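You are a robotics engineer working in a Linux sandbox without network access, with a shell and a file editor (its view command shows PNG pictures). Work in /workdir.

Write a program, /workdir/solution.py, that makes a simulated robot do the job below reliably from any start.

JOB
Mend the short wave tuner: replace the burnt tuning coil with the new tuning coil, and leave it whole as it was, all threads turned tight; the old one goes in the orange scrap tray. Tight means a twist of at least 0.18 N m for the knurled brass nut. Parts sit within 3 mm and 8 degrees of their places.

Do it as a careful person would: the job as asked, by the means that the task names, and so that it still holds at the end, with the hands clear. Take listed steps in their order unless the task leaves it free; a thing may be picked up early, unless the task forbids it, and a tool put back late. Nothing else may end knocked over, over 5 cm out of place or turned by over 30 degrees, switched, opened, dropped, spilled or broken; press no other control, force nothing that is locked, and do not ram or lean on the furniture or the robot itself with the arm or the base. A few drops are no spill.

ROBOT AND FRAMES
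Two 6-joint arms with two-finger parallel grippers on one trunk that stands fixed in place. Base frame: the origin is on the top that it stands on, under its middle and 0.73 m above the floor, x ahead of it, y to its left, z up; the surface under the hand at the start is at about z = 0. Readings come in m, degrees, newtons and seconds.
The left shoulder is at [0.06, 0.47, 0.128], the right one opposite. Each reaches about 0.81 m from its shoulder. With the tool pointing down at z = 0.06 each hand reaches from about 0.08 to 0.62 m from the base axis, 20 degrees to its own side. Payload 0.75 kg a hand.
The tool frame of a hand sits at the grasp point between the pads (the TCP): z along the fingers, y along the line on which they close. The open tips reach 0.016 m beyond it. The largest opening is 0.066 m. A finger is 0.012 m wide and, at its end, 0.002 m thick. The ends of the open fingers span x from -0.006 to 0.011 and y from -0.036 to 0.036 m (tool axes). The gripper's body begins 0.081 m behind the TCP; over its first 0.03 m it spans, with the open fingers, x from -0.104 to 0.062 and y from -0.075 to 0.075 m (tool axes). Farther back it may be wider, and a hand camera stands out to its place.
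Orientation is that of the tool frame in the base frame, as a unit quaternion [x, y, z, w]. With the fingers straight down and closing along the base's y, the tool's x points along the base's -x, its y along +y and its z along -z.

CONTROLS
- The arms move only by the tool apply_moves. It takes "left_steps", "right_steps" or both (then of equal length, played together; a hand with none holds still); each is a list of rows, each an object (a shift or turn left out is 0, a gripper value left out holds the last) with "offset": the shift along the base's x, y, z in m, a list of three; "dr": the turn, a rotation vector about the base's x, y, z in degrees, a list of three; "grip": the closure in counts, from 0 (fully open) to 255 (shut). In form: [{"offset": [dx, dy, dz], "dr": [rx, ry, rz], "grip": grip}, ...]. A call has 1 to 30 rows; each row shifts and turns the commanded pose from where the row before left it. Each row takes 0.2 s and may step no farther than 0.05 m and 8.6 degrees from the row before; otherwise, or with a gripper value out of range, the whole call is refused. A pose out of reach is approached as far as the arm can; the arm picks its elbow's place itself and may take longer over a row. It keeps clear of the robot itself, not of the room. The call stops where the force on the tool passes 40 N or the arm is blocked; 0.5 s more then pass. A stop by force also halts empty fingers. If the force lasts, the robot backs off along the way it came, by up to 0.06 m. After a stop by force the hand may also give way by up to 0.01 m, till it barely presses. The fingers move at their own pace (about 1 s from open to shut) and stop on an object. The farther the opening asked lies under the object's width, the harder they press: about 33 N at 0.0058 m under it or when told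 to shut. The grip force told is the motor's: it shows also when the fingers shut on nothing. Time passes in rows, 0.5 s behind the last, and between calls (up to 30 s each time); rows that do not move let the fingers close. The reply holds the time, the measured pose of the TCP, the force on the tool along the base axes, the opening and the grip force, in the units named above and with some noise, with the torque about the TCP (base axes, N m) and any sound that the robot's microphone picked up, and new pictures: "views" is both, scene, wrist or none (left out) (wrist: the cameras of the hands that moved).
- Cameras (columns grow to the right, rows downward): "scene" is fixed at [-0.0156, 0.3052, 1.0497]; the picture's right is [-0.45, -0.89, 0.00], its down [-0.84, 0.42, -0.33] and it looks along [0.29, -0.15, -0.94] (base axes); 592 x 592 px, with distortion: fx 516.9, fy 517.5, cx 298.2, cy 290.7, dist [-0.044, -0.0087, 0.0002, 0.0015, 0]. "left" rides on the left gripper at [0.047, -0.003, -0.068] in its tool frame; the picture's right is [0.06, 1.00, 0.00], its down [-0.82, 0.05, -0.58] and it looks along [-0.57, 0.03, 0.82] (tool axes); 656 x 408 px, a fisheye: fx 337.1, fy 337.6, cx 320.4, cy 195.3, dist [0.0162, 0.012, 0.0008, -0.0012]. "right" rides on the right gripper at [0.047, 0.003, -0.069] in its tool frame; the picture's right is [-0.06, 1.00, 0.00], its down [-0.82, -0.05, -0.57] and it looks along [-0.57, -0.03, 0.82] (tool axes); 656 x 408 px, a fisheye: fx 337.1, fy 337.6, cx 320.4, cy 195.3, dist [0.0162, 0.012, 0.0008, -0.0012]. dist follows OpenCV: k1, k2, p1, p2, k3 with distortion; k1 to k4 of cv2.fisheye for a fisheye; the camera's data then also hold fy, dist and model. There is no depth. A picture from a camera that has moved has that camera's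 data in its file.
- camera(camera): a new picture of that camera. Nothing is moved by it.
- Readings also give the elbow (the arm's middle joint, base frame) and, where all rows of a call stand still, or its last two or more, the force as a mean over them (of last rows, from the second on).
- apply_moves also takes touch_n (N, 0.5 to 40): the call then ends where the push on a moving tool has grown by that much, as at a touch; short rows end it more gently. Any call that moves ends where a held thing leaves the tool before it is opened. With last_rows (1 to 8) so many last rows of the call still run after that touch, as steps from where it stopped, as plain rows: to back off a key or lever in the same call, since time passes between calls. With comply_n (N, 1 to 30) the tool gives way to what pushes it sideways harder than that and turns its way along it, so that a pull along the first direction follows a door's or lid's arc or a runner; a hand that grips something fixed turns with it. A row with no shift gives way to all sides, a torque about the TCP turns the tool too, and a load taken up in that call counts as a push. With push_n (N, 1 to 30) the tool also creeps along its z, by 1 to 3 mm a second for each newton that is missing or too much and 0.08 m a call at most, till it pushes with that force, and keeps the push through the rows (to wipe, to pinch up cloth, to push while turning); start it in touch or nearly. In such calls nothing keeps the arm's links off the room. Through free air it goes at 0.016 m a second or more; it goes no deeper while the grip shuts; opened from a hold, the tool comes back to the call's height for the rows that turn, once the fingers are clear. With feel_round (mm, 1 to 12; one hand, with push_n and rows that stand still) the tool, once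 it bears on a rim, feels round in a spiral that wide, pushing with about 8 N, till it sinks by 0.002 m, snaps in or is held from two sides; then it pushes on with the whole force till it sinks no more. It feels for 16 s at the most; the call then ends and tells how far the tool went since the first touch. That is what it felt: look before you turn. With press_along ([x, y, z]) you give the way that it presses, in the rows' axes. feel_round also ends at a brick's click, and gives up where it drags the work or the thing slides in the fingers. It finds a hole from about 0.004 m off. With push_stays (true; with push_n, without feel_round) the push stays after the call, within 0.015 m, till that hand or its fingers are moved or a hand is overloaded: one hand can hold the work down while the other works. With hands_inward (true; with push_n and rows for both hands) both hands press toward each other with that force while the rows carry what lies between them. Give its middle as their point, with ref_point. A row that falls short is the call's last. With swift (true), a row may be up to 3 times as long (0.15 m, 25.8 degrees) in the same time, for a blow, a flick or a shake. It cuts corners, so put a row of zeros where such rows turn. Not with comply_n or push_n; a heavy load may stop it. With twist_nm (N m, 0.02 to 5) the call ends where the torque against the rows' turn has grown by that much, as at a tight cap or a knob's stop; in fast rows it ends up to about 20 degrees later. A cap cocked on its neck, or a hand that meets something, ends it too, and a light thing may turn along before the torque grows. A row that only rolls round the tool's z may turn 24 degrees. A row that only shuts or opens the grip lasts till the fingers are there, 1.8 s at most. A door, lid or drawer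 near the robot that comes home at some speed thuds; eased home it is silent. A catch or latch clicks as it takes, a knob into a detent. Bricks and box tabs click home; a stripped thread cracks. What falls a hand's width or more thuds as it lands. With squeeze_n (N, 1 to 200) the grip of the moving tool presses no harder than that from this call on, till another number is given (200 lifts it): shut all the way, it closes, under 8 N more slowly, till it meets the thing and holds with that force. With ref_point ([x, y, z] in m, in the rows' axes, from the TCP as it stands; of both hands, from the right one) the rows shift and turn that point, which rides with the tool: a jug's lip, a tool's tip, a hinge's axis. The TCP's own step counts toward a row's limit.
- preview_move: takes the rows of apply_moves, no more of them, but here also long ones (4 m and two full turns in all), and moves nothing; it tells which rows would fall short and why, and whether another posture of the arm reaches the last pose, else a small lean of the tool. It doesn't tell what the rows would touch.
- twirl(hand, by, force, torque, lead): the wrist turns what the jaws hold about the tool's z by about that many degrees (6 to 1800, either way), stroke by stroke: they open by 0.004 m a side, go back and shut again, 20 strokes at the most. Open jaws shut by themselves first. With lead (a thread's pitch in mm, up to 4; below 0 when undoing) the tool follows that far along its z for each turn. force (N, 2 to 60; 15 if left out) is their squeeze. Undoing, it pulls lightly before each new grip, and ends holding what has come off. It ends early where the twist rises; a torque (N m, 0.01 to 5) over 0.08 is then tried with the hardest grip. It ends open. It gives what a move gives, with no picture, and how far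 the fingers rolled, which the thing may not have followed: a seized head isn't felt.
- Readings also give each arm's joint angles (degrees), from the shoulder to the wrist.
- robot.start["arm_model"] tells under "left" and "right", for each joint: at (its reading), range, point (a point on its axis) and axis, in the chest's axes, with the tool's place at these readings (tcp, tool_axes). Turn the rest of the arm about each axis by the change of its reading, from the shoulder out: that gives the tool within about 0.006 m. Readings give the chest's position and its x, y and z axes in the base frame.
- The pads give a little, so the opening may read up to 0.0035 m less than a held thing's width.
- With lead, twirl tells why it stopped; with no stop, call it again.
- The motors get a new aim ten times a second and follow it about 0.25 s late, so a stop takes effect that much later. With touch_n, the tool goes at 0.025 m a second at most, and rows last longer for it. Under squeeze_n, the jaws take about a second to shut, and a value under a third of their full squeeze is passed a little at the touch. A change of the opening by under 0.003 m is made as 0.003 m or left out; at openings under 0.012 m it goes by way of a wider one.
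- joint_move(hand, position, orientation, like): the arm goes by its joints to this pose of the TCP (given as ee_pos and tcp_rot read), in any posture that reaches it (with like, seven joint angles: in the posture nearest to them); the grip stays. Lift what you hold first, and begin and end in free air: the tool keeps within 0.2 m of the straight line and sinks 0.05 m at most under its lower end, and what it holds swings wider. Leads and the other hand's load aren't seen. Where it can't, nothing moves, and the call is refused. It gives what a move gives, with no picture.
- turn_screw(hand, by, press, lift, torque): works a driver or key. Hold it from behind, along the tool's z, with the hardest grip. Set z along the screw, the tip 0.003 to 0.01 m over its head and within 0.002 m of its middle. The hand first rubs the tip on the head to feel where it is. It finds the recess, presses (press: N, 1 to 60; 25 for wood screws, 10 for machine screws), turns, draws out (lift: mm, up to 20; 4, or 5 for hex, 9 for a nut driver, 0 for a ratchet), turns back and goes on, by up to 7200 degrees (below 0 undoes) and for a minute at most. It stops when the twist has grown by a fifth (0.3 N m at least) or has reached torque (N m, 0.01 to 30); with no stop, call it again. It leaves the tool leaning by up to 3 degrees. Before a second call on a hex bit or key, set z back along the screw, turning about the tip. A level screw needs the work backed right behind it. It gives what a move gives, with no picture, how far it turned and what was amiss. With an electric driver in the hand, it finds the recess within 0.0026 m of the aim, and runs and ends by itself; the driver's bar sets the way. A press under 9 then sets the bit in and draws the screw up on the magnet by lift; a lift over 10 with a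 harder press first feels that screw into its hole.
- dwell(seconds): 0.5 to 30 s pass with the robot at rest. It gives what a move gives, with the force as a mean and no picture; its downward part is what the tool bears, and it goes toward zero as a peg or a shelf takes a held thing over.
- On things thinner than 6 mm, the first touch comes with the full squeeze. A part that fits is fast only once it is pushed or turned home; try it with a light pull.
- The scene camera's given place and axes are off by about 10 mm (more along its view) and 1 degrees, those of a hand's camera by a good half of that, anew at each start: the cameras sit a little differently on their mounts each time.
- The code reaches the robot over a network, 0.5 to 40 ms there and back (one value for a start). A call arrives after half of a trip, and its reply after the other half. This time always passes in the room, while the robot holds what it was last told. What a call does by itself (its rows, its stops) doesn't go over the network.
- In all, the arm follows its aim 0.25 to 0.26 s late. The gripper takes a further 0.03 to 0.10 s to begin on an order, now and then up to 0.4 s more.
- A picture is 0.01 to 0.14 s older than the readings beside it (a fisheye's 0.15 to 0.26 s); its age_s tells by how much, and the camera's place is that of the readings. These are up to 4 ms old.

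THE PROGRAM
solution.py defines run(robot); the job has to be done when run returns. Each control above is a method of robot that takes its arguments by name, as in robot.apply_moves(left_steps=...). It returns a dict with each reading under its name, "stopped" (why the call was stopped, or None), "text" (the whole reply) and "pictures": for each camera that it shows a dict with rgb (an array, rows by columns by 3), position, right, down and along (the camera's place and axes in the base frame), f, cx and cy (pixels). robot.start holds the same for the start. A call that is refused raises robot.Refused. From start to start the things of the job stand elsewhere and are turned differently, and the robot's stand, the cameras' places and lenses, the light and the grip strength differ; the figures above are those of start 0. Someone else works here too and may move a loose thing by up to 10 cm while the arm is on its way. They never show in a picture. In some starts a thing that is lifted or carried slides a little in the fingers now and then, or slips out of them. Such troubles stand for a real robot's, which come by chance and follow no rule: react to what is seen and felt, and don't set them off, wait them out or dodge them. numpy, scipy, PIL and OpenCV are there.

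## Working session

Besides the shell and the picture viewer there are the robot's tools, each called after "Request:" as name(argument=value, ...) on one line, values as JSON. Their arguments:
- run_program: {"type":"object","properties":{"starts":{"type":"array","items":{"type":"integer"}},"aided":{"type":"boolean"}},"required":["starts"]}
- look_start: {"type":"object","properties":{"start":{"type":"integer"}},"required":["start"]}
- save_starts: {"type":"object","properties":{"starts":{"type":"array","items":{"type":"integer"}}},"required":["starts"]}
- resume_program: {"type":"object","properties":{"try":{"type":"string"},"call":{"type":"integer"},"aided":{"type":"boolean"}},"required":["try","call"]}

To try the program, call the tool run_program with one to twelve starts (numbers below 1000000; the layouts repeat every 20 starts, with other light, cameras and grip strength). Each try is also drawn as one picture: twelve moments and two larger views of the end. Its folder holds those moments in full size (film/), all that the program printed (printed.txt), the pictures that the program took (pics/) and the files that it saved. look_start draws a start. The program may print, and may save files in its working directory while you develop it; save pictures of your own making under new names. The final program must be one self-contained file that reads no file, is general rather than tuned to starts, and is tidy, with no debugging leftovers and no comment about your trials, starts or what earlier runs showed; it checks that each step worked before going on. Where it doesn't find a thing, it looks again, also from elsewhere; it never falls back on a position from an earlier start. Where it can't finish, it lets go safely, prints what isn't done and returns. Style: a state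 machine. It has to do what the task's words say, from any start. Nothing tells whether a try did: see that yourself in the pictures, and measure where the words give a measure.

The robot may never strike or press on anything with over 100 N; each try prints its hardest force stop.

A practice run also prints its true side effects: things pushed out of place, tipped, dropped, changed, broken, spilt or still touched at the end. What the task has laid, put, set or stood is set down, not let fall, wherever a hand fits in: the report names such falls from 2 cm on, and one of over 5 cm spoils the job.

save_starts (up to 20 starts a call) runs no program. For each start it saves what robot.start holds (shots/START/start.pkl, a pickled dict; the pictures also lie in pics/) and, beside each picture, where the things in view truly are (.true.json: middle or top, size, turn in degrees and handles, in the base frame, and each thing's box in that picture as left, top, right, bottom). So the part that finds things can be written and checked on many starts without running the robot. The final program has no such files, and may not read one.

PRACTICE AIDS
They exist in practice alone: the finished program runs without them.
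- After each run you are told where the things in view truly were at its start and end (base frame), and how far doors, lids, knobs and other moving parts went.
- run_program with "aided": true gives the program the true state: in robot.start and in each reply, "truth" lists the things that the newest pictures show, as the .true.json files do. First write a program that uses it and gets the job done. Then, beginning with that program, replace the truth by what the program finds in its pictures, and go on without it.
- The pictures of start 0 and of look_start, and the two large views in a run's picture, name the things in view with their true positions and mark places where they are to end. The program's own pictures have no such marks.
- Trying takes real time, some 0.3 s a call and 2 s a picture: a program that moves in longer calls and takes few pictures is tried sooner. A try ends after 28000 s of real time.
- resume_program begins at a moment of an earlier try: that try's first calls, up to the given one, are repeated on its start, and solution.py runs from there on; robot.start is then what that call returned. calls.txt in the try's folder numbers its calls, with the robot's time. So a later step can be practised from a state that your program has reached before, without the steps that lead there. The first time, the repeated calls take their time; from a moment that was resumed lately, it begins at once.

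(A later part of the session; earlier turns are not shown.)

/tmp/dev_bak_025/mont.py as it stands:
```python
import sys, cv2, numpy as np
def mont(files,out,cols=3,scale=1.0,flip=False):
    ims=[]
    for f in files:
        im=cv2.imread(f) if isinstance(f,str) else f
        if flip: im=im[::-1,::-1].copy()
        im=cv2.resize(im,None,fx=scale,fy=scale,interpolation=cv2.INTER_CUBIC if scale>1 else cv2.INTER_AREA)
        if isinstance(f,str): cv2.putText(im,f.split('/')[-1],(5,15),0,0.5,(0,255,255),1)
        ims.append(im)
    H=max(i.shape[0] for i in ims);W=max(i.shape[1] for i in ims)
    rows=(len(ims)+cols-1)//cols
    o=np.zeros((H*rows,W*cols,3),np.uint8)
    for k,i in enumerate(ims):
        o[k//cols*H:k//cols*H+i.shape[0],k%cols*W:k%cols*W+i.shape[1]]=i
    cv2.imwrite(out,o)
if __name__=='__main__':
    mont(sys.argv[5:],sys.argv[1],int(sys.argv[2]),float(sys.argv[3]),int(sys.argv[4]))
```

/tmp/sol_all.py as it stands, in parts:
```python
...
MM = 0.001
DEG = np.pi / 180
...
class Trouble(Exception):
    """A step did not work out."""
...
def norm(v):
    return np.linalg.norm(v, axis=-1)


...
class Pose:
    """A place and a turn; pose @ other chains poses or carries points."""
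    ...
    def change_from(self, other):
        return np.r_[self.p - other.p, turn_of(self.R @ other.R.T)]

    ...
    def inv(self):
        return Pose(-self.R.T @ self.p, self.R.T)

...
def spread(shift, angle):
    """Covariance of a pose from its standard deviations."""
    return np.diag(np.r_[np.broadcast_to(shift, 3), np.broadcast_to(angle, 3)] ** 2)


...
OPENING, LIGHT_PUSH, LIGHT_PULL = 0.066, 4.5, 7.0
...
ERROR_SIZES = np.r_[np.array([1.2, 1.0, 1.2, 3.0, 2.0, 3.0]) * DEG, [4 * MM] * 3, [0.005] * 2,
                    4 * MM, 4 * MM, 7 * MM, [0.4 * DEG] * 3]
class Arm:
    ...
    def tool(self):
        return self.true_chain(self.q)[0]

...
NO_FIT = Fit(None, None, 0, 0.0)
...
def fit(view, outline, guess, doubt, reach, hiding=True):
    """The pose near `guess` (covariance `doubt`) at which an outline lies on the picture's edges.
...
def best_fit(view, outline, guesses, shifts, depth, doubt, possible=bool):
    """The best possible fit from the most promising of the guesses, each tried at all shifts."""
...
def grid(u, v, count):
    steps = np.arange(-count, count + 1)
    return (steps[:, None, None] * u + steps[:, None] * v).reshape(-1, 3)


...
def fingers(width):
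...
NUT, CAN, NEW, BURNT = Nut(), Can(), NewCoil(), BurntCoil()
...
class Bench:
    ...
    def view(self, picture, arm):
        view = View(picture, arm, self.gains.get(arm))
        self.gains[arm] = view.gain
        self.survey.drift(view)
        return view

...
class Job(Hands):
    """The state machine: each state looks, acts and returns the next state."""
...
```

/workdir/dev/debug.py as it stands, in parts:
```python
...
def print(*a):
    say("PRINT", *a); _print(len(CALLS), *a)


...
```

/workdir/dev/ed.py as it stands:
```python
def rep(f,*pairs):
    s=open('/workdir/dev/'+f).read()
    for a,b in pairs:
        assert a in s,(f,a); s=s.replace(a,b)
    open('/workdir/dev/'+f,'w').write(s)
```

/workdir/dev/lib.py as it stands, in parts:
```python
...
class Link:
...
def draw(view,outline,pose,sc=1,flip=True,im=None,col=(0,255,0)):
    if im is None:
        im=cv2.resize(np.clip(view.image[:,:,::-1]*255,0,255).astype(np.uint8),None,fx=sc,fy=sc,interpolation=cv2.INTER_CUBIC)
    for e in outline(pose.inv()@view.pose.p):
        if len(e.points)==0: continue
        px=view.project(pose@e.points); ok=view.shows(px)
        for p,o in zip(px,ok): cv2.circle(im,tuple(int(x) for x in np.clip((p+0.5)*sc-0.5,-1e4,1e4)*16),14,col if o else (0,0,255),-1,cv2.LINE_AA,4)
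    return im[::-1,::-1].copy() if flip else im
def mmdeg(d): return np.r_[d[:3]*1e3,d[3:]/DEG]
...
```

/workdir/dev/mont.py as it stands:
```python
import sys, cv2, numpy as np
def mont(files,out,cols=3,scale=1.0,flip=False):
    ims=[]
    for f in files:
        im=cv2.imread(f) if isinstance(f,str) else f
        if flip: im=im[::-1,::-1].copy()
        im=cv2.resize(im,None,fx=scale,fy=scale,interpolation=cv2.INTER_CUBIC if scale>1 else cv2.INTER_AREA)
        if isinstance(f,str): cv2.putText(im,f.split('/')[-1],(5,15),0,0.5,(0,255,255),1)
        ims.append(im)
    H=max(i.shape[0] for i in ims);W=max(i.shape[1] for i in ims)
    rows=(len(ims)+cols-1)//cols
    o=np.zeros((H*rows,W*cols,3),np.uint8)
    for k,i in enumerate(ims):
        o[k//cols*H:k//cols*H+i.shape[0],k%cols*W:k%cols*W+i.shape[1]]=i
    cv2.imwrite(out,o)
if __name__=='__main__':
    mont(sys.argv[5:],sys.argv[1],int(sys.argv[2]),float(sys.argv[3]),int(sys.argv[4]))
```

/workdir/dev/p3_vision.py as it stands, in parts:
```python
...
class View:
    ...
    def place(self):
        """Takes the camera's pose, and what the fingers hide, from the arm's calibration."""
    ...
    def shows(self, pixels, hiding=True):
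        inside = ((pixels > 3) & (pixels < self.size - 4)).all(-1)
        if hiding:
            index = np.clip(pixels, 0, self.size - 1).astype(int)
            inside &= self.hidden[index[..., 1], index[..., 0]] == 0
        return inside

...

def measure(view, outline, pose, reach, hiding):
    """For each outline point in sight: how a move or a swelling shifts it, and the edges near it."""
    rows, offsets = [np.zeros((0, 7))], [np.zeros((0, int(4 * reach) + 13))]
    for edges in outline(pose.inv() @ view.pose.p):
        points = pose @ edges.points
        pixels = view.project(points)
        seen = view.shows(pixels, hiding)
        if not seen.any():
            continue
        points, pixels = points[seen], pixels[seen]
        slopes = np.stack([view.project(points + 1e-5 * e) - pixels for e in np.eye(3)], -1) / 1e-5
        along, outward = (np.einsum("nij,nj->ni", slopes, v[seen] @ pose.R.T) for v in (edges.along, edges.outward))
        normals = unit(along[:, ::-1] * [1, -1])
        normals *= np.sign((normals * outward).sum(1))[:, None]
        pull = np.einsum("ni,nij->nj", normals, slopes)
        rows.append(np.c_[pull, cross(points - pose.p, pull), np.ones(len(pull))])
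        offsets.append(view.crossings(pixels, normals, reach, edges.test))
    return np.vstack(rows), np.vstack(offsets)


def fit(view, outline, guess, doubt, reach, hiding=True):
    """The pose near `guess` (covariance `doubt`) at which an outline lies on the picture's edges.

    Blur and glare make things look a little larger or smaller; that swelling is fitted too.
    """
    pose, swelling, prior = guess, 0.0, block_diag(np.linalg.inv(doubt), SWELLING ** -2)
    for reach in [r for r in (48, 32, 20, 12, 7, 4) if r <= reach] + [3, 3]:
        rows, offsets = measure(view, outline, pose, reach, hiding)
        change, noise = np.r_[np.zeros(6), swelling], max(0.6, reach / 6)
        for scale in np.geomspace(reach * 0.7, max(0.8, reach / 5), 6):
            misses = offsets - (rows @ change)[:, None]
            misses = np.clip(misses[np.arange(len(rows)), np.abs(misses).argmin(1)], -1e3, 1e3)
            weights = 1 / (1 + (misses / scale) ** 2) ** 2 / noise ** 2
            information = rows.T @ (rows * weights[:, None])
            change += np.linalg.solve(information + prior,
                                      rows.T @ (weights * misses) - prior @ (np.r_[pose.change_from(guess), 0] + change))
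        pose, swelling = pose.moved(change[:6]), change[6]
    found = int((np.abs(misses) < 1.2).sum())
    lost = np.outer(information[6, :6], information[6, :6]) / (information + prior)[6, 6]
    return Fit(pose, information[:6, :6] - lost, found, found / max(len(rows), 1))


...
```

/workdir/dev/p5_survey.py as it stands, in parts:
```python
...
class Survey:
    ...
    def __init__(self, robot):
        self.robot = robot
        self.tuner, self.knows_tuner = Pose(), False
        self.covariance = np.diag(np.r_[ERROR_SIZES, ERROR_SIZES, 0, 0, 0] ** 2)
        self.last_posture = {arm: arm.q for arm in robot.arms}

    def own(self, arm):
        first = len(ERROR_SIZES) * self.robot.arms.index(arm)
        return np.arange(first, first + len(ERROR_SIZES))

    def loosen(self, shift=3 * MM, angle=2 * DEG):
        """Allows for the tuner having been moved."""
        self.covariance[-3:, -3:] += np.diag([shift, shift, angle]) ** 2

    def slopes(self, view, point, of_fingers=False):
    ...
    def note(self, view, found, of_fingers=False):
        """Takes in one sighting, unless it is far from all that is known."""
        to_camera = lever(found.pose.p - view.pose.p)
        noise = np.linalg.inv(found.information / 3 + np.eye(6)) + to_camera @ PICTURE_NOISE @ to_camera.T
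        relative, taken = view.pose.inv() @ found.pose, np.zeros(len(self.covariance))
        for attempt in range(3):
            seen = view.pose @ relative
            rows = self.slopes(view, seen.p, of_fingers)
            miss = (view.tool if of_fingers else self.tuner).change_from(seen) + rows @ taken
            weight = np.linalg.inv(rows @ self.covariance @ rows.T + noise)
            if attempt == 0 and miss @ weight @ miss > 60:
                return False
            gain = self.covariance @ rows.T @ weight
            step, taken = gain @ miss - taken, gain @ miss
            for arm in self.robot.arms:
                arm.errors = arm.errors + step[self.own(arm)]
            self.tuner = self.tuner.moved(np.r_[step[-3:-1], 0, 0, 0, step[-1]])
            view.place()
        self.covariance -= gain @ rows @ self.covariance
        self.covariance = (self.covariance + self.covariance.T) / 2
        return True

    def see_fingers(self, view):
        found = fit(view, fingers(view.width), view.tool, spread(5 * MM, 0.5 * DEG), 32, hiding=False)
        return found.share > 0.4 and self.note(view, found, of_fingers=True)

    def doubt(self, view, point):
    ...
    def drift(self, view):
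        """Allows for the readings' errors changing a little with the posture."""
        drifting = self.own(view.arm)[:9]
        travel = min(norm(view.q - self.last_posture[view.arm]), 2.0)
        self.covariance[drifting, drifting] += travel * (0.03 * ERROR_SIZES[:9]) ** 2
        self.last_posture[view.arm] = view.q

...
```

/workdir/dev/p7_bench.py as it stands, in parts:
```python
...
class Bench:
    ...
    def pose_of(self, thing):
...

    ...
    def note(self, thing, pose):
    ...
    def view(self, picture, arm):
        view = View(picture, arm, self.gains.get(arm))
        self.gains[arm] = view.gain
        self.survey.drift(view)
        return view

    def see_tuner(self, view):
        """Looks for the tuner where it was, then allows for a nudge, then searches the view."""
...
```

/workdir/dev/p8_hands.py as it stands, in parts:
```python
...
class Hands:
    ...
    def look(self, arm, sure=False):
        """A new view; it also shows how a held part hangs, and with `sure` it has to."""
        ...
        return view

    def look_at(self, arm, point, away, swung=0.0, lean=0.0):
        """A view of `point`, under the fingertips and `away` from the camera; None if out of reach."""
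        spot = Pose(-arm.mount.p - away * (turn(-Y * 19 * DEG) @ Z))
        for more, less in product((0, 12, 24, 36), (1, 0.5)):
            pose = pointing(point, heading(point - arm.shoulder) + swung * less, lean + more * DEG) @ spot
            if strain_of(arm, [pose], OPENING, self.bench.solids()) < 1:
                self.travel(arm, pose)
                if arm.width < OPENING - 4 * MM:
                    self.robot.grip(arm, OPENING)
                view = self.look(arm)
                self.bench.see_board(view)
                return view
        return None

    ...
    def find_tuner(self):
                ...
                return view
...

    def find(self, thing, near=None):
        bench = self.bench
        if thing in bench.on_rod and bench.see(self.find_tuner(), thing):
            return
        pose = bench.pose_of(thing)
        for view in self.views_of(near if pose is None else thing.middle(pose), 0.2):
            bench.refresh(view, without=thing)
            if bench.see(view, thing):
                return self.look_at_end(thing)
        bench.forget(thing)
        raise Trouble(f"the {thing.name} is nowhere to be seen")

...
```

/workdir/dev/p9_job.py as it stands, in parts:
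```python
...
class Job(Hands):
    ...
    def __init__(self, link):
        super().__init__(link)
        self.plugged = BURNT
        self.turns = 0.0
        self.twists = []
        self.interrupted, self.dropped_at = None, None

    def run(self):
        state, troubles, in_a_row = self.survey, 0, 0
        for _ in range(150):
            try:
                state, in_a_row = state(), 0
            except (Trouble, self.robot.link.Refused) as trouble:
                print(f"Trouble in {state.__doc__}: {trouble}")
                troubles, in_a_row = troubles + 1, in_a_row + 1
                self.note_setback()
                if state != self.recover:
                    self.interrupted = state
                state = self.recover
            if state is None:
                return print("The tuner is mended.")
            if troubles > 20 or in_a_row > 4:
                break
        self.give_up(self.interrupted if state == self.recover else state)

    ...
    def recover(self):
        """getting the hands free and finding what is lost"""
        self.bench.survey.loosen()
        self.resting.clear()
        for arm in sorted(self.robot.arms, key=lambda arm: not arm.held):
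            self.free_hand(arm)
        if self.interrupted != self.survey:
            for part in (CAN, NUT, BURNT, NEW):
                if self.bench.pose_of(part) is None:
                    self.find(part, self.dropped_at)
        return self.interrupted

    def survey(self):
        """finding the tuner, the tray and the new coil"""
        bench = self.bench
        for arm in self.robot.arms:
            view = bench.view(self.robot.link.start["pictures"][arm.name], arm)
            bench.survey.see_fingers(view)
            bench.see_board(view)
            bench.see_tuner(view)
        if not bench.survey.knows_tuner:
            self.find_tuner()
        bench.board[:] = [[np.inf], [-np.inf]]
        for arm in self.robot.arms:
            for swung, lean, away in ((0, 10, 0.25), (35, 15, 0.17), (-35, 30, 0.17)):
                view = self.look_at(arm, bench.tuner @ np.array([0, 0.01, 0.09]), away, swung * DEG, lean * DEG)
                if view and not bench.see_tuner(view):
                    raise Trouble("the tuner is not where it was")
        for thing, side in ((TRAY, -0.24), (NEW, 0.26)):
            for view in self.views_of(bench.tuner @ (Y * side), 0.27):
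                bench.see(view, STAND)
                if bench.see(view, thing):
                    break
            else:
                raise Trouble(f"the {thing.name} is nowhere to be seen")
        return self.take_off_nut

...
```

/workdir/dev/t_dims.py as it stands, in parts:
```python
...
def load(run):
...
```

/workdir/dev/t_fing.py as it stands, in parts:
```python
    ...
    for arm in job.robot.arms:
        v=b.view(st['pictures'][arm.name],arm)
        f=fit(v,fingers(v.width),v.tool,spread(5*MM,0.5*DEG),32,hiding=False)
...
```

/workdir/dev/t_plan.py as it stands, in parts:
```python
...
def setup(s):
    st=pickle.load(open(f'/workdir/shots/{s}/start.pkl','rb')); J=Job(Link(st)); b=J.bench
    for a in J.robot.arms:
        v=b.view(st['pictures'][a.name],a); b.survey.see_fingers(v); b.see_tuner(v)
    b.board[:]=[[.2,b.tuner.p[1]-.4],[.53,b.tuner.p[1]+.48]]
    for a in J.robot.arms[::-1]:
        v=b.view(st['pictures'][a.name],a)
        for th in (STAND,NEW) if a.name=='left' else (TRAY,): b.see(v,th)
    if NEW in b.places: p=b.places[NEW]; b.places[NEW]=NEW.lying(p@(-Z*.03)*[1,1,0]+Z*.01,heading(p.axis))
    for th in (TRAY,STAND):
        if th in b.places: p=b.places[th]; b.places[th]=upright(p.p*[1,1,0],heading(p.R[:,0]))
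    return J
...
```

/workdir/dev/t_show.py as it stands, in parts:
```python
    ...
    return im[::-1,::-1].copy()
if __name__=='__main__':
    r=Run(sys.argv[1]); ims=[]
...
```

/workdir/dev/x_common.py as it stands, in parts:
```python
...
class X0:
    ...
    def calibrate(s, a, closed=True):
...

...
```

```bash
cd /workdir/dev; cat > t_fing2.py <<'EOF'
from lib import *
import sys,time
def starts():
    for s in sorted(int(p.split('/')[-2]) for p in glob.glob('/workdir/shots/*/start.pkl')):
        yield s,pickle.load(open(f'/workdir/shots/{s}/start.pkl','rb'))
    for p in sorted(glob.glob('/workdir/runs/02[2-9]*/views.pkl')):
        yield p.split('/')[-2],pickle.load(open(p,'rb'))['start']
def multi(v):
    best=NO_FIT
    for sh in grid(v.tool.R[:,0]*7*MM,v.tool.R[:,1]*7*MM,1):
        f=fit(v,fingers(v.width),v.tool+sh,spread(5*MM,0.5*DEG),32,hiding=False)
        if f.found>best.found: best=f
    return best
for s,st in starts():
    job=Job(Link(st)); b=job.bench; out=[]
    for arm in job.robot.arms:
        v=b.view(st['pictures'][arm.name],arm)
        f=fit(v,fingers(v.width),v.tool,spread(5*MM,0.5*DEG),32,hiding=False)
        t=time.time(); g=multi(v); t=time.time()-t
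        d=v.tool.inv()@g.pose; e=v.tool.inv()@f.pose
        out.append(f'{f.share:.2f} {g.share:.2f} {g.found:3d} {mmdeg(d.change_from(Pose()))} diff {norm(d.p-e.p)*1e3:.1f}')
    print(s,' | '.join(out))
print(t)
EOF
python3 t_fing2.py
```

```text
0 0.96 0.96 109 [ 0.27 -1.2  -4.38 -0.14 -0.2  -0.03] diff 0.0 | 0.94 0.94 107 [-4.32 -0.61  9.32 -0.01  0.   -0.25] diff 0.0
1 0.98 0.98 112 [ 1.71  1.04 -1.97  1.15 -0.05 -0.27] diff 0.0 | 0.93 0.93 106 [-5.24 -0.57 -2.49 -0.06  0.01  0.13] diff 0.0
2 0.54 0.93 106 [ 1.91 -4.83  8.9   0.24  0.06 -0.15] diff 5.4 | 0.86 0.86  98 [ 3.78  4.67  2.23  0.32 -0.24 -0.16] diff 0.0
3 0.96 0.96 110 [ 4.07 -9.53  0.5   0.04  0.05 -0.28] diff 0.0 | 0.96 0.96 110 [-1.25 -4.39  2.54  0.14  0.14  0.22] diff 0.0
4 1.00 1.00 114 [-3.15 -2.55  3.35  0.57  0.54  0.26] diff 0.0 | 0.95 0.95 108 [-1.35 -1.19  6.08  0.01 -0.28 -0.45] diff 0.0
5 0.96 0.96 110 [-1.98  2.15  2.73  0.23 -0.18  0.28] diff 0.0 | 1.00 1.00 114 [-2.38  5.24  7.45 -0.47 -0.03  0.32] diff 0.0
6 1.00 1.00 114 [  5.02   2.83 -12.02   0.05   0.17   0.01] diff 0.0 | 0.29 0.57  65 [11.52 -0.67 -4.54 -0.06  0.69 -0.07] diff 20.8
7 1.00 1.00 114 [ 3.34  5.01 -8.81  0.5   0.07  0.26] diff 0.0 | 0.96 0.96 109 [-0.16 -5.78  4.69  0.61  0.19  0.24] diff 0.0
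8 1.00 1.00 114 [  8.    -3.21 -10.02  -0.14  -0.39   0.13] diff 0.0 | 0.90 0.90 103 [-1.68  4.41  6.85  0.01  0.07  0.2 ] diff 0.0
9 1.00 1.00 114 [-1.64  2.95  3.15  0.93 -0.16  0.06] diff 0.0 | 0.89 0.89 102 [ 1.17  0.97 -3.92  0.06 -0.33 -0.11] diff 0.0
10 0.96 0.96 109 [ 2.69 -6.2  -6.28 -0.09 -0.31  0.21] diff 0.0 | 0.96 0.96 109 [-2.82  6.56 -4.88  0.2  -0.39 -0.4 ] diff 0.0
11 1.00 1.00 114 [-1.23 -4.96 -5.5   0.66  0.61 -0.19] diff 0.0 | 1.00 1.00 114 [-5.45  2.16  7.33 -0.05  0.89 -0.09] diff 0.0
12 1.00 1.00 114 [-5.7  -3.93  2.45  0.78  0.76  0.65] diff 0.0 | 0.88 0.88 100 [-2.37 -0.04 -1.99  0.09  0.13 -0.45] diff 0.0
13 0.99 0.99 113 [-0.98  3.62  4.05  0.62 -0.03 -0.12] diff 0.0 | 0.97 0.97 111 [ 0.2   5.06 -6.96 -0.65  0.25 -0.32] diff 0.0
14 0.95 0.95 108 [-0.05 -0.96  2.17 -0.    0.3   0.36] diff 0.0 | 0.92 0.92 105 [ 0.1  -3.62  4.56  0.1  -0.31 -0.45] diff 0.0
15 0.98 0.98 112 [-1.69 -6.13 -1.73  0.07 -0.55  0.25] diff 0.0 | 0.99 0.99 113 [-0.25  1.58  3.32  0.26 -0.26  0.13] diff 0.0
16 0.92 0.92 105 [ 7.44 -6.91  0.34  0.2  -0.35  0.14] diff 0.0 | 0.96 0.96 109 [-5.59  2.32 12.58 -0.05  0.6  -0.53] diff 0.0
17 0.97 0.97 111 [ 1.31  6.19 -6.85  0.1  -0.14  0.45] diff 0.0 | 1.00 1.00 114 [-1.38  1.65 -1.5   0.04 -0.06 -0.34] diff 0.0
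18 0.92 0.93 106 [ 3.25  2.17  1.83 -0.12 -0.41  0.65] diff 0.0 | 0.94 0.94 107 [ 0.95 -1.05 -2.78  0.24  0.46 -0.68] diff 0.0
19 0.98 0.98 112 [  0.79  -4.65 -15.64   0.07   0.26   0.22] diff 0.0 | 1.00 1.00 114 [ 3.2  -1.12 -8.77 -0.   -0.53 -0.73] diff 0.0
100 0.99 0.99 113 [ 0.78 -2.76  0.38  0.57  0.14  0.31] diff 0.0 | 0.96 0.96 110 [-6.42 -3.9   1.39 -0.41  0.2  -0.64] diff 0.0
101 0.98 0.98 112 [-0.18 -9.67  4.73  0.86 -0.18 -0.28] diff 0.0 | 0.99 0.99 113 [2.9  0.06 4.47 0.15 0.16 0.07] diff 0.0
102 1.00 1.00 114 [-3.8   0.72 -5.92  0.8  -0.03  0.27] diff 0.0 | 0.98 0.98 112 [ 0.51  2.58 -1.51 -0.06 -0.36 -0.25] diff 0.0
103 0.97 0.97 111 [ 3.13  2.89 -5.13 -0.45  0.02  0.14] diff 0.0 | 1.00 1.00 114 [-0.93  1.51  4.49  0.22  0.55 -0.83] diff 0.0
104 0.99 0.99 113 [ 0.03 -4.56 -5.51  0.31  0.29 -0.09] diff 0.0 | 0.90 0.90 103 [-3.97 -3.01  8.53  0.65  0.66  0.21] diff 0.0
105 0.94 0.94 107 [ 0.14  0.58 -1.12  0.1   0.71  0.82] diff 0.0 | 0.98 0.98 112 [-1.33 -4.18  0.97 -0.63  0.2  -0.03] diff 0.0
106 0.94 0.94 107 [-3.56 -6.23  6.46 -0.04  0.7   0.51] diff 0.0 | 0.99 0.99 113 [  5.04   3.49 -10.09   0.23  -0.32   0.36] diff 0.0
107 0.97 0.97 111 [ 10.4   -3.04 -11.2    0.54   0.2   -0.01] diff 0.0 | 1.00 1.00 114 [ 2.14 -5.85  2.25  0.25 -0.35  0.62] diff 0.0
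108 1.00 1.00 114 [-3.14 -2.69  0.17  0.44 -0.02  0.13] diff 0.0 | 0.92 0.92 105 [ 6.9   3.18 -6.9  -0.29  0.07  0.34] diff 0.0
109 0.96 0.96 109 [-5.16 -0.05  4.15  0.14  0.16  0.68] diff 0.0 | 0.99 0.99 113 [-7.08  0.45 -3.19 -0.03  0.3  -1.09] diff 0.0
110 1.00 1.00 114 [ 1.51  1.63 -4.27  1.05 -0.   -0.05] diff 0.0 | 0.97 0.97 111 [-2.14  2.25 -1.59  0.33 -0.89 -0.13] diff 0.0
111 1.00 1.00 114 [-2.32  1.13  0.34 -0.03  0.62  0.14] diff 0.0 | 1.00 1.00 114 [ 1.34  2.89  1.45 -0.07 -0.18 -0.33] diff 0.0
112 1.00 1.00 114 [ 3.37 -7.47  1.51  0.06  0.52  0.51] diff 0.0 | 0.95 0.95 108 [  5.87   0.27 -11.2   -0.06   0.32  -0.44] diff 0.0
113 0.55 0.96 109 [ 2.96 -3.67  8.58 -0.08 -0.03  0.43] diff 4.8 | 0.98 0.98 112 [-3.21 -0.44 -1.87 -0.22 -0.29  0.45] diff 0.0
114 0.94 0.94 107 [  3.5   -3.91 -10.73  -0.26  -0.05  -0.26] diff 0.0 | 0.99 0.99 113 [-0.97 -5.74  5.37 -0.25  0.49 -0.07] diff 0.0
115 0.94 0.94 107 [-1.11 -0.07  4.19  0.3   0.52  0.98] diff 0.0 | 1.00 1.00 114 [-9.65 -1.45  9.95  0.36 -0.13 -0.55] diff 0.0
116 1.00 1.00 114 [-11.11  -3.66   4.97  -0.4   -0.15   0.83] diff 0.0 | 0.93 0.93 106 [-3.95 -3.13  8.07 -0.56 -0.13  0.42] diff 0.0
117 1.00 1.00 114 [-8.48  1.28  0.25  0.6  -0.01  0.73] diff 0.0 | 0.95 0.95 108 [ 0.08  3.55  2.1  -0.41 -0.3   0.2 ] diff 0.0
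118 1.00 1.00 114 [ 0.32  2.01  1.12  0.59 -0.09  0.09] diff 0.0 | 0.94 0.94 107 [-5.25  0.22  9.86 -0.42 -0.45 -0.58] diff 0.0
119 0.98 0.98 112 [ 0.41  2.08 -2.69  0.3  -0.21  0.04] diff 0.0 | 0.99 0.99 113 [-3.97  6.62  7.61 -0.09 -0.07 -0.12] diff 0.0
022_start1 0.98 0.98 112 [ 1.71  1.04 -1.97  1.15 -0.05 -0.27] diff 0.0 | 0.93 0.93 106 [-5.24 -0.57 -2.49 -0.06  0.01  0.13] diff 0.0
022_start11 1.00 1.00 114 [-1.23 -4.96 -5.5   0.66  0.61 -0.19] diff 0.0 | 1.00 1.00 114 [-5.45  2.16  7.33 -0.05  0.89 -0.09] diff 0.0
022_start3 0.96 0.96 110 [ 4.07 -9.53  0.5   0.04  0.05 -0.28] diff 0.0 | 0.96 0.96 110 [-1.25 -4.39  2.54  0.14  0.14  0.22] diff 0.0
022_start4 1.00 1.00 114 [-3.15 -2.54  3.35  0.57  0.55  0.26] diff 0.0 | 0.95 0.95 108 [-1.35 -1.19  6.08  0.01 -0.27 -0.45] diff 0.0
022_start6 1.00 1.00 114 [  5.02   2.83 -12.02   0.05   0.17   0.01] diff 0.0 | 0.29 0.57  65 [11.52 -0.68 -4.55 -0.07  0.69 -0.08] diff 20.8
022_start7 1.00 1.00 114 [ 3.34  5.01 -8.81  0.5   0.07  0.26] diff 0.0 | 0.96 0.96 109 [-0.16 -5.78  4.69  0.61  0.19  0.24] diff 0.0
022_start8 1.00 1.00 114 [  8.    -3.21 -10.02  -0.14  -0.39   0.13] diff 0.0 | 0.90 0.90 103 [-1.68  4.41  6.85  0.01  0.07  0.2 ] diff 0.0
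022_start9 1.00 1.00 114 [-1.64  2.95  3.15  0.93 -0.16  0.06] diff 0.0 | 0.89 0.89 102 [ 1.17  0.97 -3.92  0.06 -0.33 -0.11] diff 0.0
023_start12 1.00 1.00 114 [-5.7  -3.93  2.45  0.78  0.76  0.65] diff 0.0 | 0.88 0.88 100 [-2.37 -0.04 -1.99  0.09  0.13 -0.45] diff 0.0
023_start15 0.98 0.98 112 [-1.69 -6.13 -1.73  0.07 -0.55  0.25] diff 0.0 | 0.99 0.99 113 [-0.25  1.58  3.32  0.26 -0.26  0.13] diff 0.0
024_start13 0.99 0.99 113 [-0.98  3.62  4.05  0.62 -0.03 -0.12] diff 0.0 | 0.97 0.97 111 [ 0.2   5.07 -6.96 -0.65  0.25 -0.31] diff 0.0
024_start17 0.97 0.97 111 [ 1.31  6.19 -6.85  0.1  -0.14  0.45] diff 0.0 | 1.00 1.00 114 [-1.38  1.65 -1.5   0.04 -0.06 -0.34] diff 0.0
025_start14 0.95 0.95 108 [-0.05 -0.96  2.17 -0.    0.3   0.36] diff 0.0 | 0.92 0.92 105 [ 0.1  -3.62  4.56  0.1  -0.31 -0.45] diff 0.0
025_start19 0.98 0.98 112 [  0.79  -4.65 -15.64   0.07   0.26   0.22] diff 0.0 | 1.00 1.00 114 [ 3.2  -1.12 -8.77 -0.   -0.53 -0.73] diff 0.0
026_start18 0.92 0.93 106 [ 3.25  2.17  1.83 -0.12 -0.41  0.64] diff 0.0 | 0.94 0.94 107 [ 0.95 -1.05 -2.79  0.24  0.46 -0.68] diff 0.0
026_start21 0.95 0.95 108 [ 2.3   1.52  0.17  0.12 -0.45 -0.58] diff 0.0 | 1.00 1.00 114 [  5.7   -3.69 -13.45  -0.48  -0.02  -0.47] diff 0.0
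026_start29 0.94 0.94 107 [ 3.32 -2.52 -4.76  0.47 -0.18 -0.59] diff 0.0 | 0.46 0.93 106 [ 4.33 11.25 -2.83 -0.1   0.39 -0.44] diff 26.0
026_start34 0.93 0.93 106 [ 4.15  1.21 -0.28  0.09 -0.3   0.44] diff 0.0 | 0.88 0.88 100 [-7.79  3.64 13.57 -0.11  0.13 -0.1 ] diff 0.0
026_start37 0.99 0.99 113 [-6.82 -1.17  9.76  0.25 -0.11  0.16] diff 0.0 | 0.95 0.95 108 [ 5.54  0.28  3.77 -0.05 -0.18 -0.34] diff 0.0
026_start5 0.96 0.96 110 [-1.98  2.15  2.73  0.23 -0.18  0.28] diff 0.0 | 1.00 1.00 114 [-2.38  5.24  7.45 -0.47 -0.03  0.32] diff 0.0
0.2459878921508789
```

```bash
cd /workdir/dev; cat > t_fing2.py <<'EOF'
from lib import *
import sys,time
def starts():
    for s in sorted(int(p.split('/')[-2]) for p in glob.glob('/workdir/shots/*/start.pkl')):
        yield s,pickle.load(open(f'/workdir/shots/{s}/start.pkl','rb'))
    for p in sorted(glob.glob('/workdir/runs/026*/views.pkl')):
        yield p.split('/')[-2],pickle.load(open(p,'rb'))['start']
def multi(v):
    v.hidden[:]=0
    x,y,z=v.tool.R.T*2*MM
    return best_fit(v,fingers(v.width),[v.tool+z*k for k in range(-12,13,2)],grid(x,y,9),2*MM,spread(6*MM,0.5*DEG))
if __name__=='__main__':
  for s,st in starts():
    job=Job(Link(st)); b=job.bench; out=[]
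    for arm in job.robot.arms:
        v=b.view(st['pictures'][arm.name],arm)
        f=fit(v,fingers(v.width),v.tool,spread(5*MM,0.5*DEG),32,hiding=False)
        t=time.time(); g=multi(v); t=time.time()-t
        d=v.tool.inv()@g.pose; e=v.tool.inv()@f.pose
        if norm(d.p-e.p)>0.3*MM or g.share<0.85: print(s,arm.name,f'{f.share:.2f} {g.share:.2f} {g.found:3d} {mmdeg(d.change_from(Pose()))} diff {norm(d.p-e.p)*1e3:.1f}')
  print(t)
EOF
python3 t_fing2.py
```

```text
2 left 0.54 0.93 106 [ 1.9  -4.83  8.94  0.24  0.06 -0.14] diff 5.5
6 right 0.29 0.81  92 [12.29 -0.8  -0.99 -0.14  0.61 -0.25] diff 24.4
113 left 0.55 0.96 109 [ 2.96 -3.67  8.59 -0.08 -0.03  0.43] diff 4.8
026_start29 right 0.46 0.93 106 [ 4.33 11.25 -2.84 -0.1   0.39 -0.44] diff 26.0
0.17081665992736816
```

Request:
save_starts(starts=[120,121,122,123,124,125,126,127,128,129,130,131,132,133,134,135,136,137,138,139])

```text
shots/120: start.pkl, pics/000_scene.true.json, pics/000_right.true.json, pics/000_left.true.json
shots/121: start.pkl, pics/000_scene.true.json, pics/000_right.true.json, pics/000_left.true.json
shots/122: start.pkl, pics/000_scene.true.json, pics/000_right.true.json, pics/000_left.true.json
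shots/123: start.pkl, pics/000_scene.true.json, pics/000_right.true.json, pics/000_left.true.json
shots/124: start.pkl, pics/000_scene.true.json, pics/000_right.true.json, pics/000_left.true.json
shots/125: start.pkl, pics/000_scene.true.json, pics/000_right.true.json, pics/000_left.true.json
shots/126: start.pkl, pics/000_scene.true.json, pics/000_right.true.json, pics/000_left.true.json
shots/127: start.pkl, pics/000_scene.true.json, pics/000_right.true.json, pics/000_left.true.json
shots/128: start.pkl, pics/000_scene.true.json, pics/000_right.true.json, pics/000_left.true.json
shots/129: start.pkl, pics/000_scene.true.json, pics/000_right.true.json, pics/000_left.true.json
shots/130: start.pkl, pics/000_scene.true.json, pics/000_right.true.json, pics/000_left.true.json
shots/131: start.pkl, pics/000_scene.true.json, pics/000_right.true.json, pics/000_left.true.json
shots/132: start.pkl, pics/000_scene.true.json, pics/000_right.true.json, pics/000_left.true.json
shots/133: start.pkl, pics/000_scene.true.json, pics/000_right.true.json, pics/000_left.true.json
shots/134: start.pkl, pics/000_scene.true.json, pics/000_right.true.json, pics/000_left.true.json
shots/135: start.pkl, pics/000_scene.true.json, pics/000_right.true.json, pics/000_left.true.json
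shots/136: start.pkl, pics/000_scene.true.json, pics/000_right.true.json, pics/000_left.true.json
shots/137: start.pkl, pics/000_scene.true.json, pics/000_right.true.json, pics/000_left.true.json
shots/138: start.pkl, pics/000_scene.true.json, pics/000_right.true.json, pics/000_left.true.json
shots/139: start.pkl, pics/000_scene.true.json, pics/000_right.true.json, pics/000_left.true.json
```

```bash
cd /workdir/dev; python3 t_fing2.py; cat > /tmp/f6.py <<'EOF'
import sys; sys.path.insert(0,'/workdir/dev')
from t_fing2 import *
st=pickle.load(open('/workdir/shots/6/start.pkl','rb')); job=Job(Link(st)); arm=job.robot.right
v=job.bench.view(st['pictures']['right'],arm); g=multi(v)
im=draw(v,fingers(v.width),g.pose,2); cv2.imwrite('/tmp/a.png',im)
EOF
python3 /tmp/f6.py
```

```text
2 left 0.54 0.93 106 [ 1.9  -4.83  8.94  0.24  0.06 -0.14] diff 5.5
6 right 0.29 0.81  92 [12.29 -0.8  -0.99 -0.14  0.61 -0.25] diff 24.4
113 left 0.55 0.96 109 [ 2.96 -3.67  8.59 -0.08 -0.03  0.43] diff 4.8
026_start29 right 0.46 0.93 106 [ 4.33 11.25 -2.84 -0.1   0.39 -0.44] diff 26.0
0.16402959823608398
```

View /tmp/a.png

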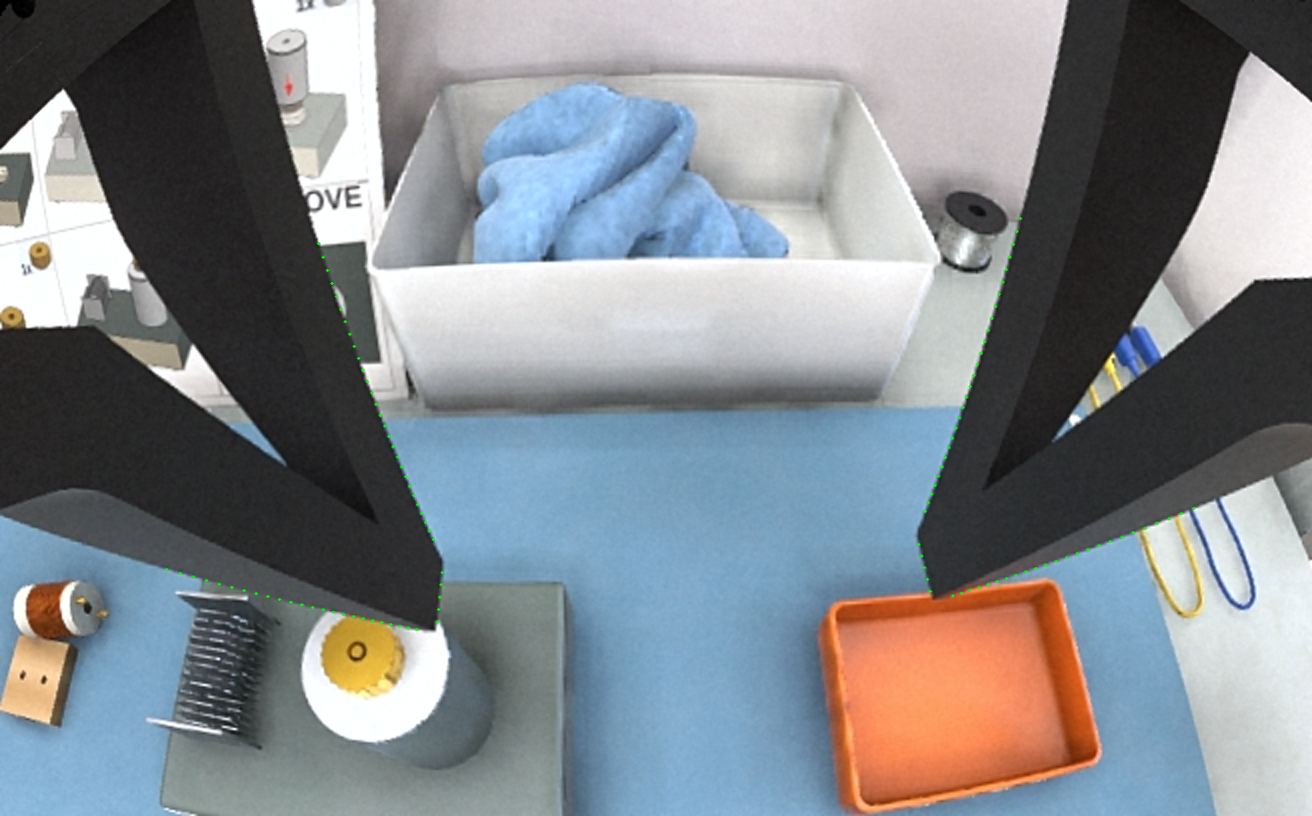

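```bash
cd /workdir/dev; cp -r /workdir/dev /tmp/dev_bak_026; cat > /tmp/e1.py <<'EOF'
from ed import rep
rep('p3_vision.py',
("def measure(view, outline, pose, reach, hiding):","def measure(view, outline, pose, reach):"),
("        seen = view.shows(pixels, hiding)\n","        seen = view.shows(pixels)\n"),
("def fit(view, outline, guess, doubt, reach, hiding=True):","def fit(view, outline, guess, doubt, reach):"),
("measure(view, outline, pose, reach, hiding)","measure(view, outline, pose, reach)"))
rep('p5_survey.py',
("""        self.covariance = np.diag(np.r_[ERROR_SIZES, ERROR_SIZES, 0, 0, 0] ** 2)
        self.last_posture = {arm: arm.q for arm in robot.arms}
""","""        self.last_posture = {arm: arm.q for arm in robot.arms}
        self.start_over()

    def start_over(self):
        \"\"\"Drops all that has been learnt about the arms.\"\"\"
        for arm in self.robot.arms:
            arm.errors = np.zeros(len(ERROR_SIZES))
        self.covariance = np.diag(np.r_[ERROR_SIZES, ERROR_SIZES, 15 * MM, 15 * MM, 3 * DEG] ** 2)
        self.known_mounts = set()
"""),
("""        found = fit(view, fingers(view.width), view.tool, spread(5 * MM, 0.5 * DEG), 32, hiding=False)
        return found.share > 0.4 and self.note(view, found, of_fingers=True)
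""","""        \"\"\"Measures where the camera sits on its hand, if both fingers show clearly.\"\"\"
        x, y, z = view.tool.R.T * 2 * MM
        view.hidden[:] = 0
        found = best_fit(view, fingers(view.width), [view.tool + z * k for k in range(-12, 13, 2)], grid(x, y, 9),
                         2 * MM, spread(6 * MM, 0.5 * DEG))
        if found.share > 0.7 and self.note(view, found, of_fingers=True):
            self.known_mounts.add(view.arm)
        view.place()
"""))
rep('p7_bench.py',
("""        self.survey.drift(view)
""","""        self.survey.drift(view)
        if arm not in self.survey.known_mounts and arm.width > OPENING - 4 * MM:
            self.survey.see_fingers(view)
"""))
rep('p8_hands.py',
("""    def find(self, thing, near=None):
""","""    def calibrate(self):
        \"\"\"Measures how far the arms' readings are off, from three views of the tuner with each hand.\"\"\"
        bench = self.bench
        for arm in self.robot.arms:
            for swung, lean, away in ((0, 10, 0.25), (35, 15, 0.17), (-35, 30, 0.17)):
                view = self.look_at(arm, bench.tuner @ np.array([0, 0.01, 0.09]), away, swung * DEG, lean * DEG)
                if view and not bench.see_tuner(view):
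                    raise Trouble("the tuner is not where it was")
            if arm not in bench.survey.known_mounts:
                raise Trouble(f"the {arm.name} camera does not show its fingers clearly")

    def find(self, thing, near=None):
"""))
rep('p9_job.py',
("""            view = bench.view(self.robot.link.start["pictures"][arm.name], arm)
            bench.survey.see_fingers(view)
""","""            view = self.look(arm)
"""),
("""        for arm in self.robot.arms:
            for swung, lean, away in ((0, 10, 0.25), (35, 15, 0.17), (-35, 30, 0.17)):
                view = self.look_at(arm, bench.tuner @ np.array([0, 0.01, 0.09]), away, swung * DEG, lean * DEG)
                if view and not bench.see_tuner(view):
                    raise Trouble("the tuner is not where it was")
""","""        self.calibrate()
"""),
("""        self.interrupted, self.dropped_at = None, None
""","""        self.troubles, self.interrupted, self.dropped_at = 0, None, None
"""),
("""        state, troubles, in_a_row = self.survey, 0, 0
""","""        state, in_a_row = self.survey, 0
"""),
("troubles, in_a_row = troubles + 1, in_a_row + 1","self.troubles, in_a_row = self.troubles + 1, in_a_row + 1"),
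("if troubles > 20 or","if self.troubles > 20 or"),
("""        if self.interrupted != self.survey:
            for part in (CAN, NUT, BURNT, NEW):
                if self.bench.pose_of(part) is None:
                    self.find(part, self.dropped_at)
        return self.interrupted
""","""        if self.interrupted == self.survey:
            self.bench.survey.start_over()
            return self.survey
        for part in (CAN, NUT, BURNT, NEW):
            if self.bench.pose_of(part) is None:
                self.find(part, self.dropped_at)
        if self.troubles % 6 == 0:
            self.find_tuner()
            self.bench.survey.start_over()
            self.calibrate()
        return self.interrupted
"""))
EOF
python3 /tmp/e1.py 2>&1 || PYTHONPATH=. python3 /tmp/e1.py; grep -n "hiding\|see_fingers" *.py | grep -v "^p" | cut -c1-150; cat debug.py
```

```text
Traceback (most recent call last):
  File "/tmp/e1.py", line 1, in <module>
    from ed import rep
ModuleNotFoundError: No module named 'ed'
t_cap.py:4:for a in robot.arms: S.see_fingers(View(L[0][2]['pictures'][a.name],a))
t_fing.py:7:        f=fit(v,fingers(v.width),v.tool,spread(5*MM,0.5*DEG),32,hiding=False)
t_fing.py:13:        ok=b.survey.see_fingers(v); print(run,arm.name,f.found,round(f.share,2),ok,mmdeg(f.pose.change_from(arm.tool)),'mount',mmdeg(arm.
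t_fing2.py:17:        f=fit(v,fingers(v.width),v.tool,spread(5*MM,0.5*DEG),32,hiding=False)
t_plan.py:6:        v=b.view(st['pictures'][a.name],a); b.survey.see_fingers(v); b.see_tuner(v)
t_search.py:9:        v=View(st['pictures'][a.name],a); okf=S.see_fingers(v); t0=time.time()
t_survey.py:7:    f=S.see_fingers(View(L[0][2]['pictures'][a.name],a)); print(f,mmdeg(a.errors[11:]),a.slack/DEG)
x_common.py:42:            s.S.see_fingers(v)


# ======================= dev logging only =======================
import pickle, traceback, time
np.set_printoptions(precision=1, suppress=True, linewidth=200)
LOG, VIEWS, CALLS = [], [], []


def say(*a):
    LOG.append(f"{len(CALLS):4d} " + " ".join(str(x) for x in a))


def md(d):
    return np.r_[d[:3] * 1e3, d[3:] / DEG]


class Logged:
    def __init__(self, link):
        self.link, self.start, self.Refused = link, link.start, link.Refused
        self.truth = None

    def __getattr__(self, name):
        def call(**k):
            r = getattr(self.link, name)(**k)
            CALLS.append((name, k, {x: y for x, y in r.items() if x not in ("pictures",)}))
            if name == "camera": self.truth = r.get("truth")
            extra = [l for l in r["text"].split("\n") if not l.startswith(("time_s", "left_", "right_", "chest", "left joints", "right joints", "truth", "head pan")) and name != "camera"]
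            if extra: say("!!", extra)
            return r
        return call


def wrap_method(cls, name, after, before=None):
    orig = getattr(cls, name)
    def f(self, *a, **k):
        if before: before(self, *a, **k)
        r = orig(self, *a, **k)
        if after: after(self, r, *a, **k)
        return r
    f.__name__, f.__doc__ = orig.__name__, orig.__doc__
    setattr(cls, name, f)


FITS = []
_fit = fit
def fit(views, outline, *a, **k):
    f = _fit(views, outline, *a, **k); FITS.append(f); return f
_best = best_fit
def best_fit(*a, **k):
    f = _best(*a, **k); FITS.append(f); return f

TRUE = {NUT: "knurled brass nut", CAN: "screening can", NEW: "new tuning coil", BURNT: "burnt tuning coil", TRAY: "orange scrap tray", TUNER: "tuner case", STAND: ""}
JOB = []
def true_of(thing):
    for t in JOB[0].robot.link.truth or []:
        if t["name"] == TRUE[thing] and "centre" in t: return t
def vs_truth(thing, pose):
    t = true_of(thing)
    if not t or pose is None: return ""
    c = pose @ (-Z * thing.length / 2) if isinstance(thing, Part) else pose @ np.array([0, 0.04 * (thing is TUNER), t["centre"][2]])
    return f"err {(c - t['centre']) * 1e3} tilt {np.arccos(np.clip(pose.axis[2], -1, 1)) / DEG:.0f}/{t['tilt']}"
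_pl = plausible
def plausible(f): FITS.append(f); return _pl(f)
_cv = convincing
def convincing(f): FITS.append(f); return _cv(f)
def lastfit():
    return f"{FITS[-1].found}/{FITS[-1].share:.2f}" if FITS else "-"
def on_view(self, v, pic, arm):
    VIEWS.append(dict(call=len(CALLS), arm=arm.name, pic=pic, q=arm.q, width=arm.width, errors=arm.errors, gain=v.gain, tuner=(self.tuner.p, self.tuner.R),
                      on_rod={p.name: z for p, z in self.on_rod.items()}, places={p.name: (x.p, x.R) for p, x in self.places.items()},
                      held=arm.held and (arm.held.part.name, arm.held.grasp.p, arm.held.grasp.R), truth=JOB[0].robot.link.truth))
    say("view", len(VIEWS) - 1, arm.name)
wrap_method(Bench, "view", on_view)
wrap_method(Bench, "see", lambda s, r, v, t, **k: say("  see", t.name, lastfit(), None if r is None else (r.p * 1e3), "rod" if t in s.on_rod else "", vs_truth(t, r)), lambda *a, **k: FITS.clear())
PRE = {}
def pre_tuner(s, v): FITS.clear(); PRE["t"] = v.pose.inv() @ (s.tuner @ (Z * ROD_TOP))
wrap_method(Bench, "see_tuner", lambda s, r, v: say("  tuner", r, len(FITS), lastfit(), "rod moved in view", v.pose.R @ (v.pose.inv() @ (s.tuner @ (Z * ROD_TOP)) - PRE["t"]) * 1e3, vs_truth(TUNER, s.tuner)), pre_tuner)
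def pre_hold(s, v): FITS.clear(); PRE["h"] = v.arm.held.grasp
wrap_method(Bench, "see_hold", lambda s, r, v: say("  hold", r, len(FITS), lastfit(), "change", md(v.arm.held.grasp.inv().change_from(PRE["h"].inv())), vs_truth(v.arm.held.part, load_pose(v.arm))), pre_hold)
def state_of(arm):
    o = f"{arm.name[0]} w {arm.width * 1e3:.1f} up {arm.upthrust:.1f} tw {arm.twist:.2f}"
    p = load_pose(arm) if arm.held else arm.tool
    return o + f" {'load' if arm.held else 'tool'} {(JOB[0].bench.tuner.inv() @ p).p * 1e3}"
wrap_method(Hands, "plan", lambda s, r, part, *a, **k: say("plan", part.name, r and (r.arm.name, round(np.arctan2(r.grasp.axis[0], -r.grasp.axis[2]) / DEG), r.arm.posture(r.pose @ r.grasp) / DEG)))
wrap_method(Hands, "close_on", lambda s, r, arm, *a: say("gripped", state_of(arm)))
wrap_method(Hands, "lower", lambda s, r, arm, *a: say("lowered", f"{r * 1e3:.1f}", state_of(arm)))
wrap_method(Robot, "reset_aim", lambda s, r, arm: say("  reset aim", arm.slack / DEG))
wrap_method(Robot, "exert", lambda s, r, arm, force, *a, **k: say("  exert", force, state_of(arm)))
wrap_method(Robot, "roll", lambda s, r, arm, angle, *a, **k: say("  roll", round(angle / DEG, 1), state_of(arm)))
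wrap_method(Robot, "feel", lambda s, r, arm, rise, *a, **k: say("  feel", round(rise * 1e3, 1), r, len(CALLS) - PRE["f"], state_of(arm)), lambda *a, **k: PRE.update(f=len(CALLS)))
wrap_method(Robot, "settle", lambda s, r, arm, *a, **k: say("  settle", len(CALLS) - PRE["s"], md(a[0].change_from(arm.tool))), lambda *a, **k: PRE.update(s=len(CALLS)))
for _n in [n for n, f in vars(Job).items() if callable(f) and f.__doc__ and f.__doc__[0].islower()]:
    wrap_method(Job, _n, None, lambda s, *a, n=_n: say("STATE", n))
_stripe = stripe_heading
def stripe_heading(v, p):
    r = _stripe(v, p); say("  stripe", r and round(r / DEG, 1)); return r
_print = print
def print(*a):
    say("PRINT", *a); _print(len(CALLS), *a)


def run(robot):
    job = Job(Logged(robot)); JOB.append(job)
    try:
        job.run()
    except Exception:
        print(traceback.format_exc()[-900:])
    finally:
        open("log.txt", "w").write("\n".join(LOG) + "\n")
        pickle.dump(dict(start=robot.start, views=VIEWS, calls=CALLS), open("views.pkl", "wb"))
```

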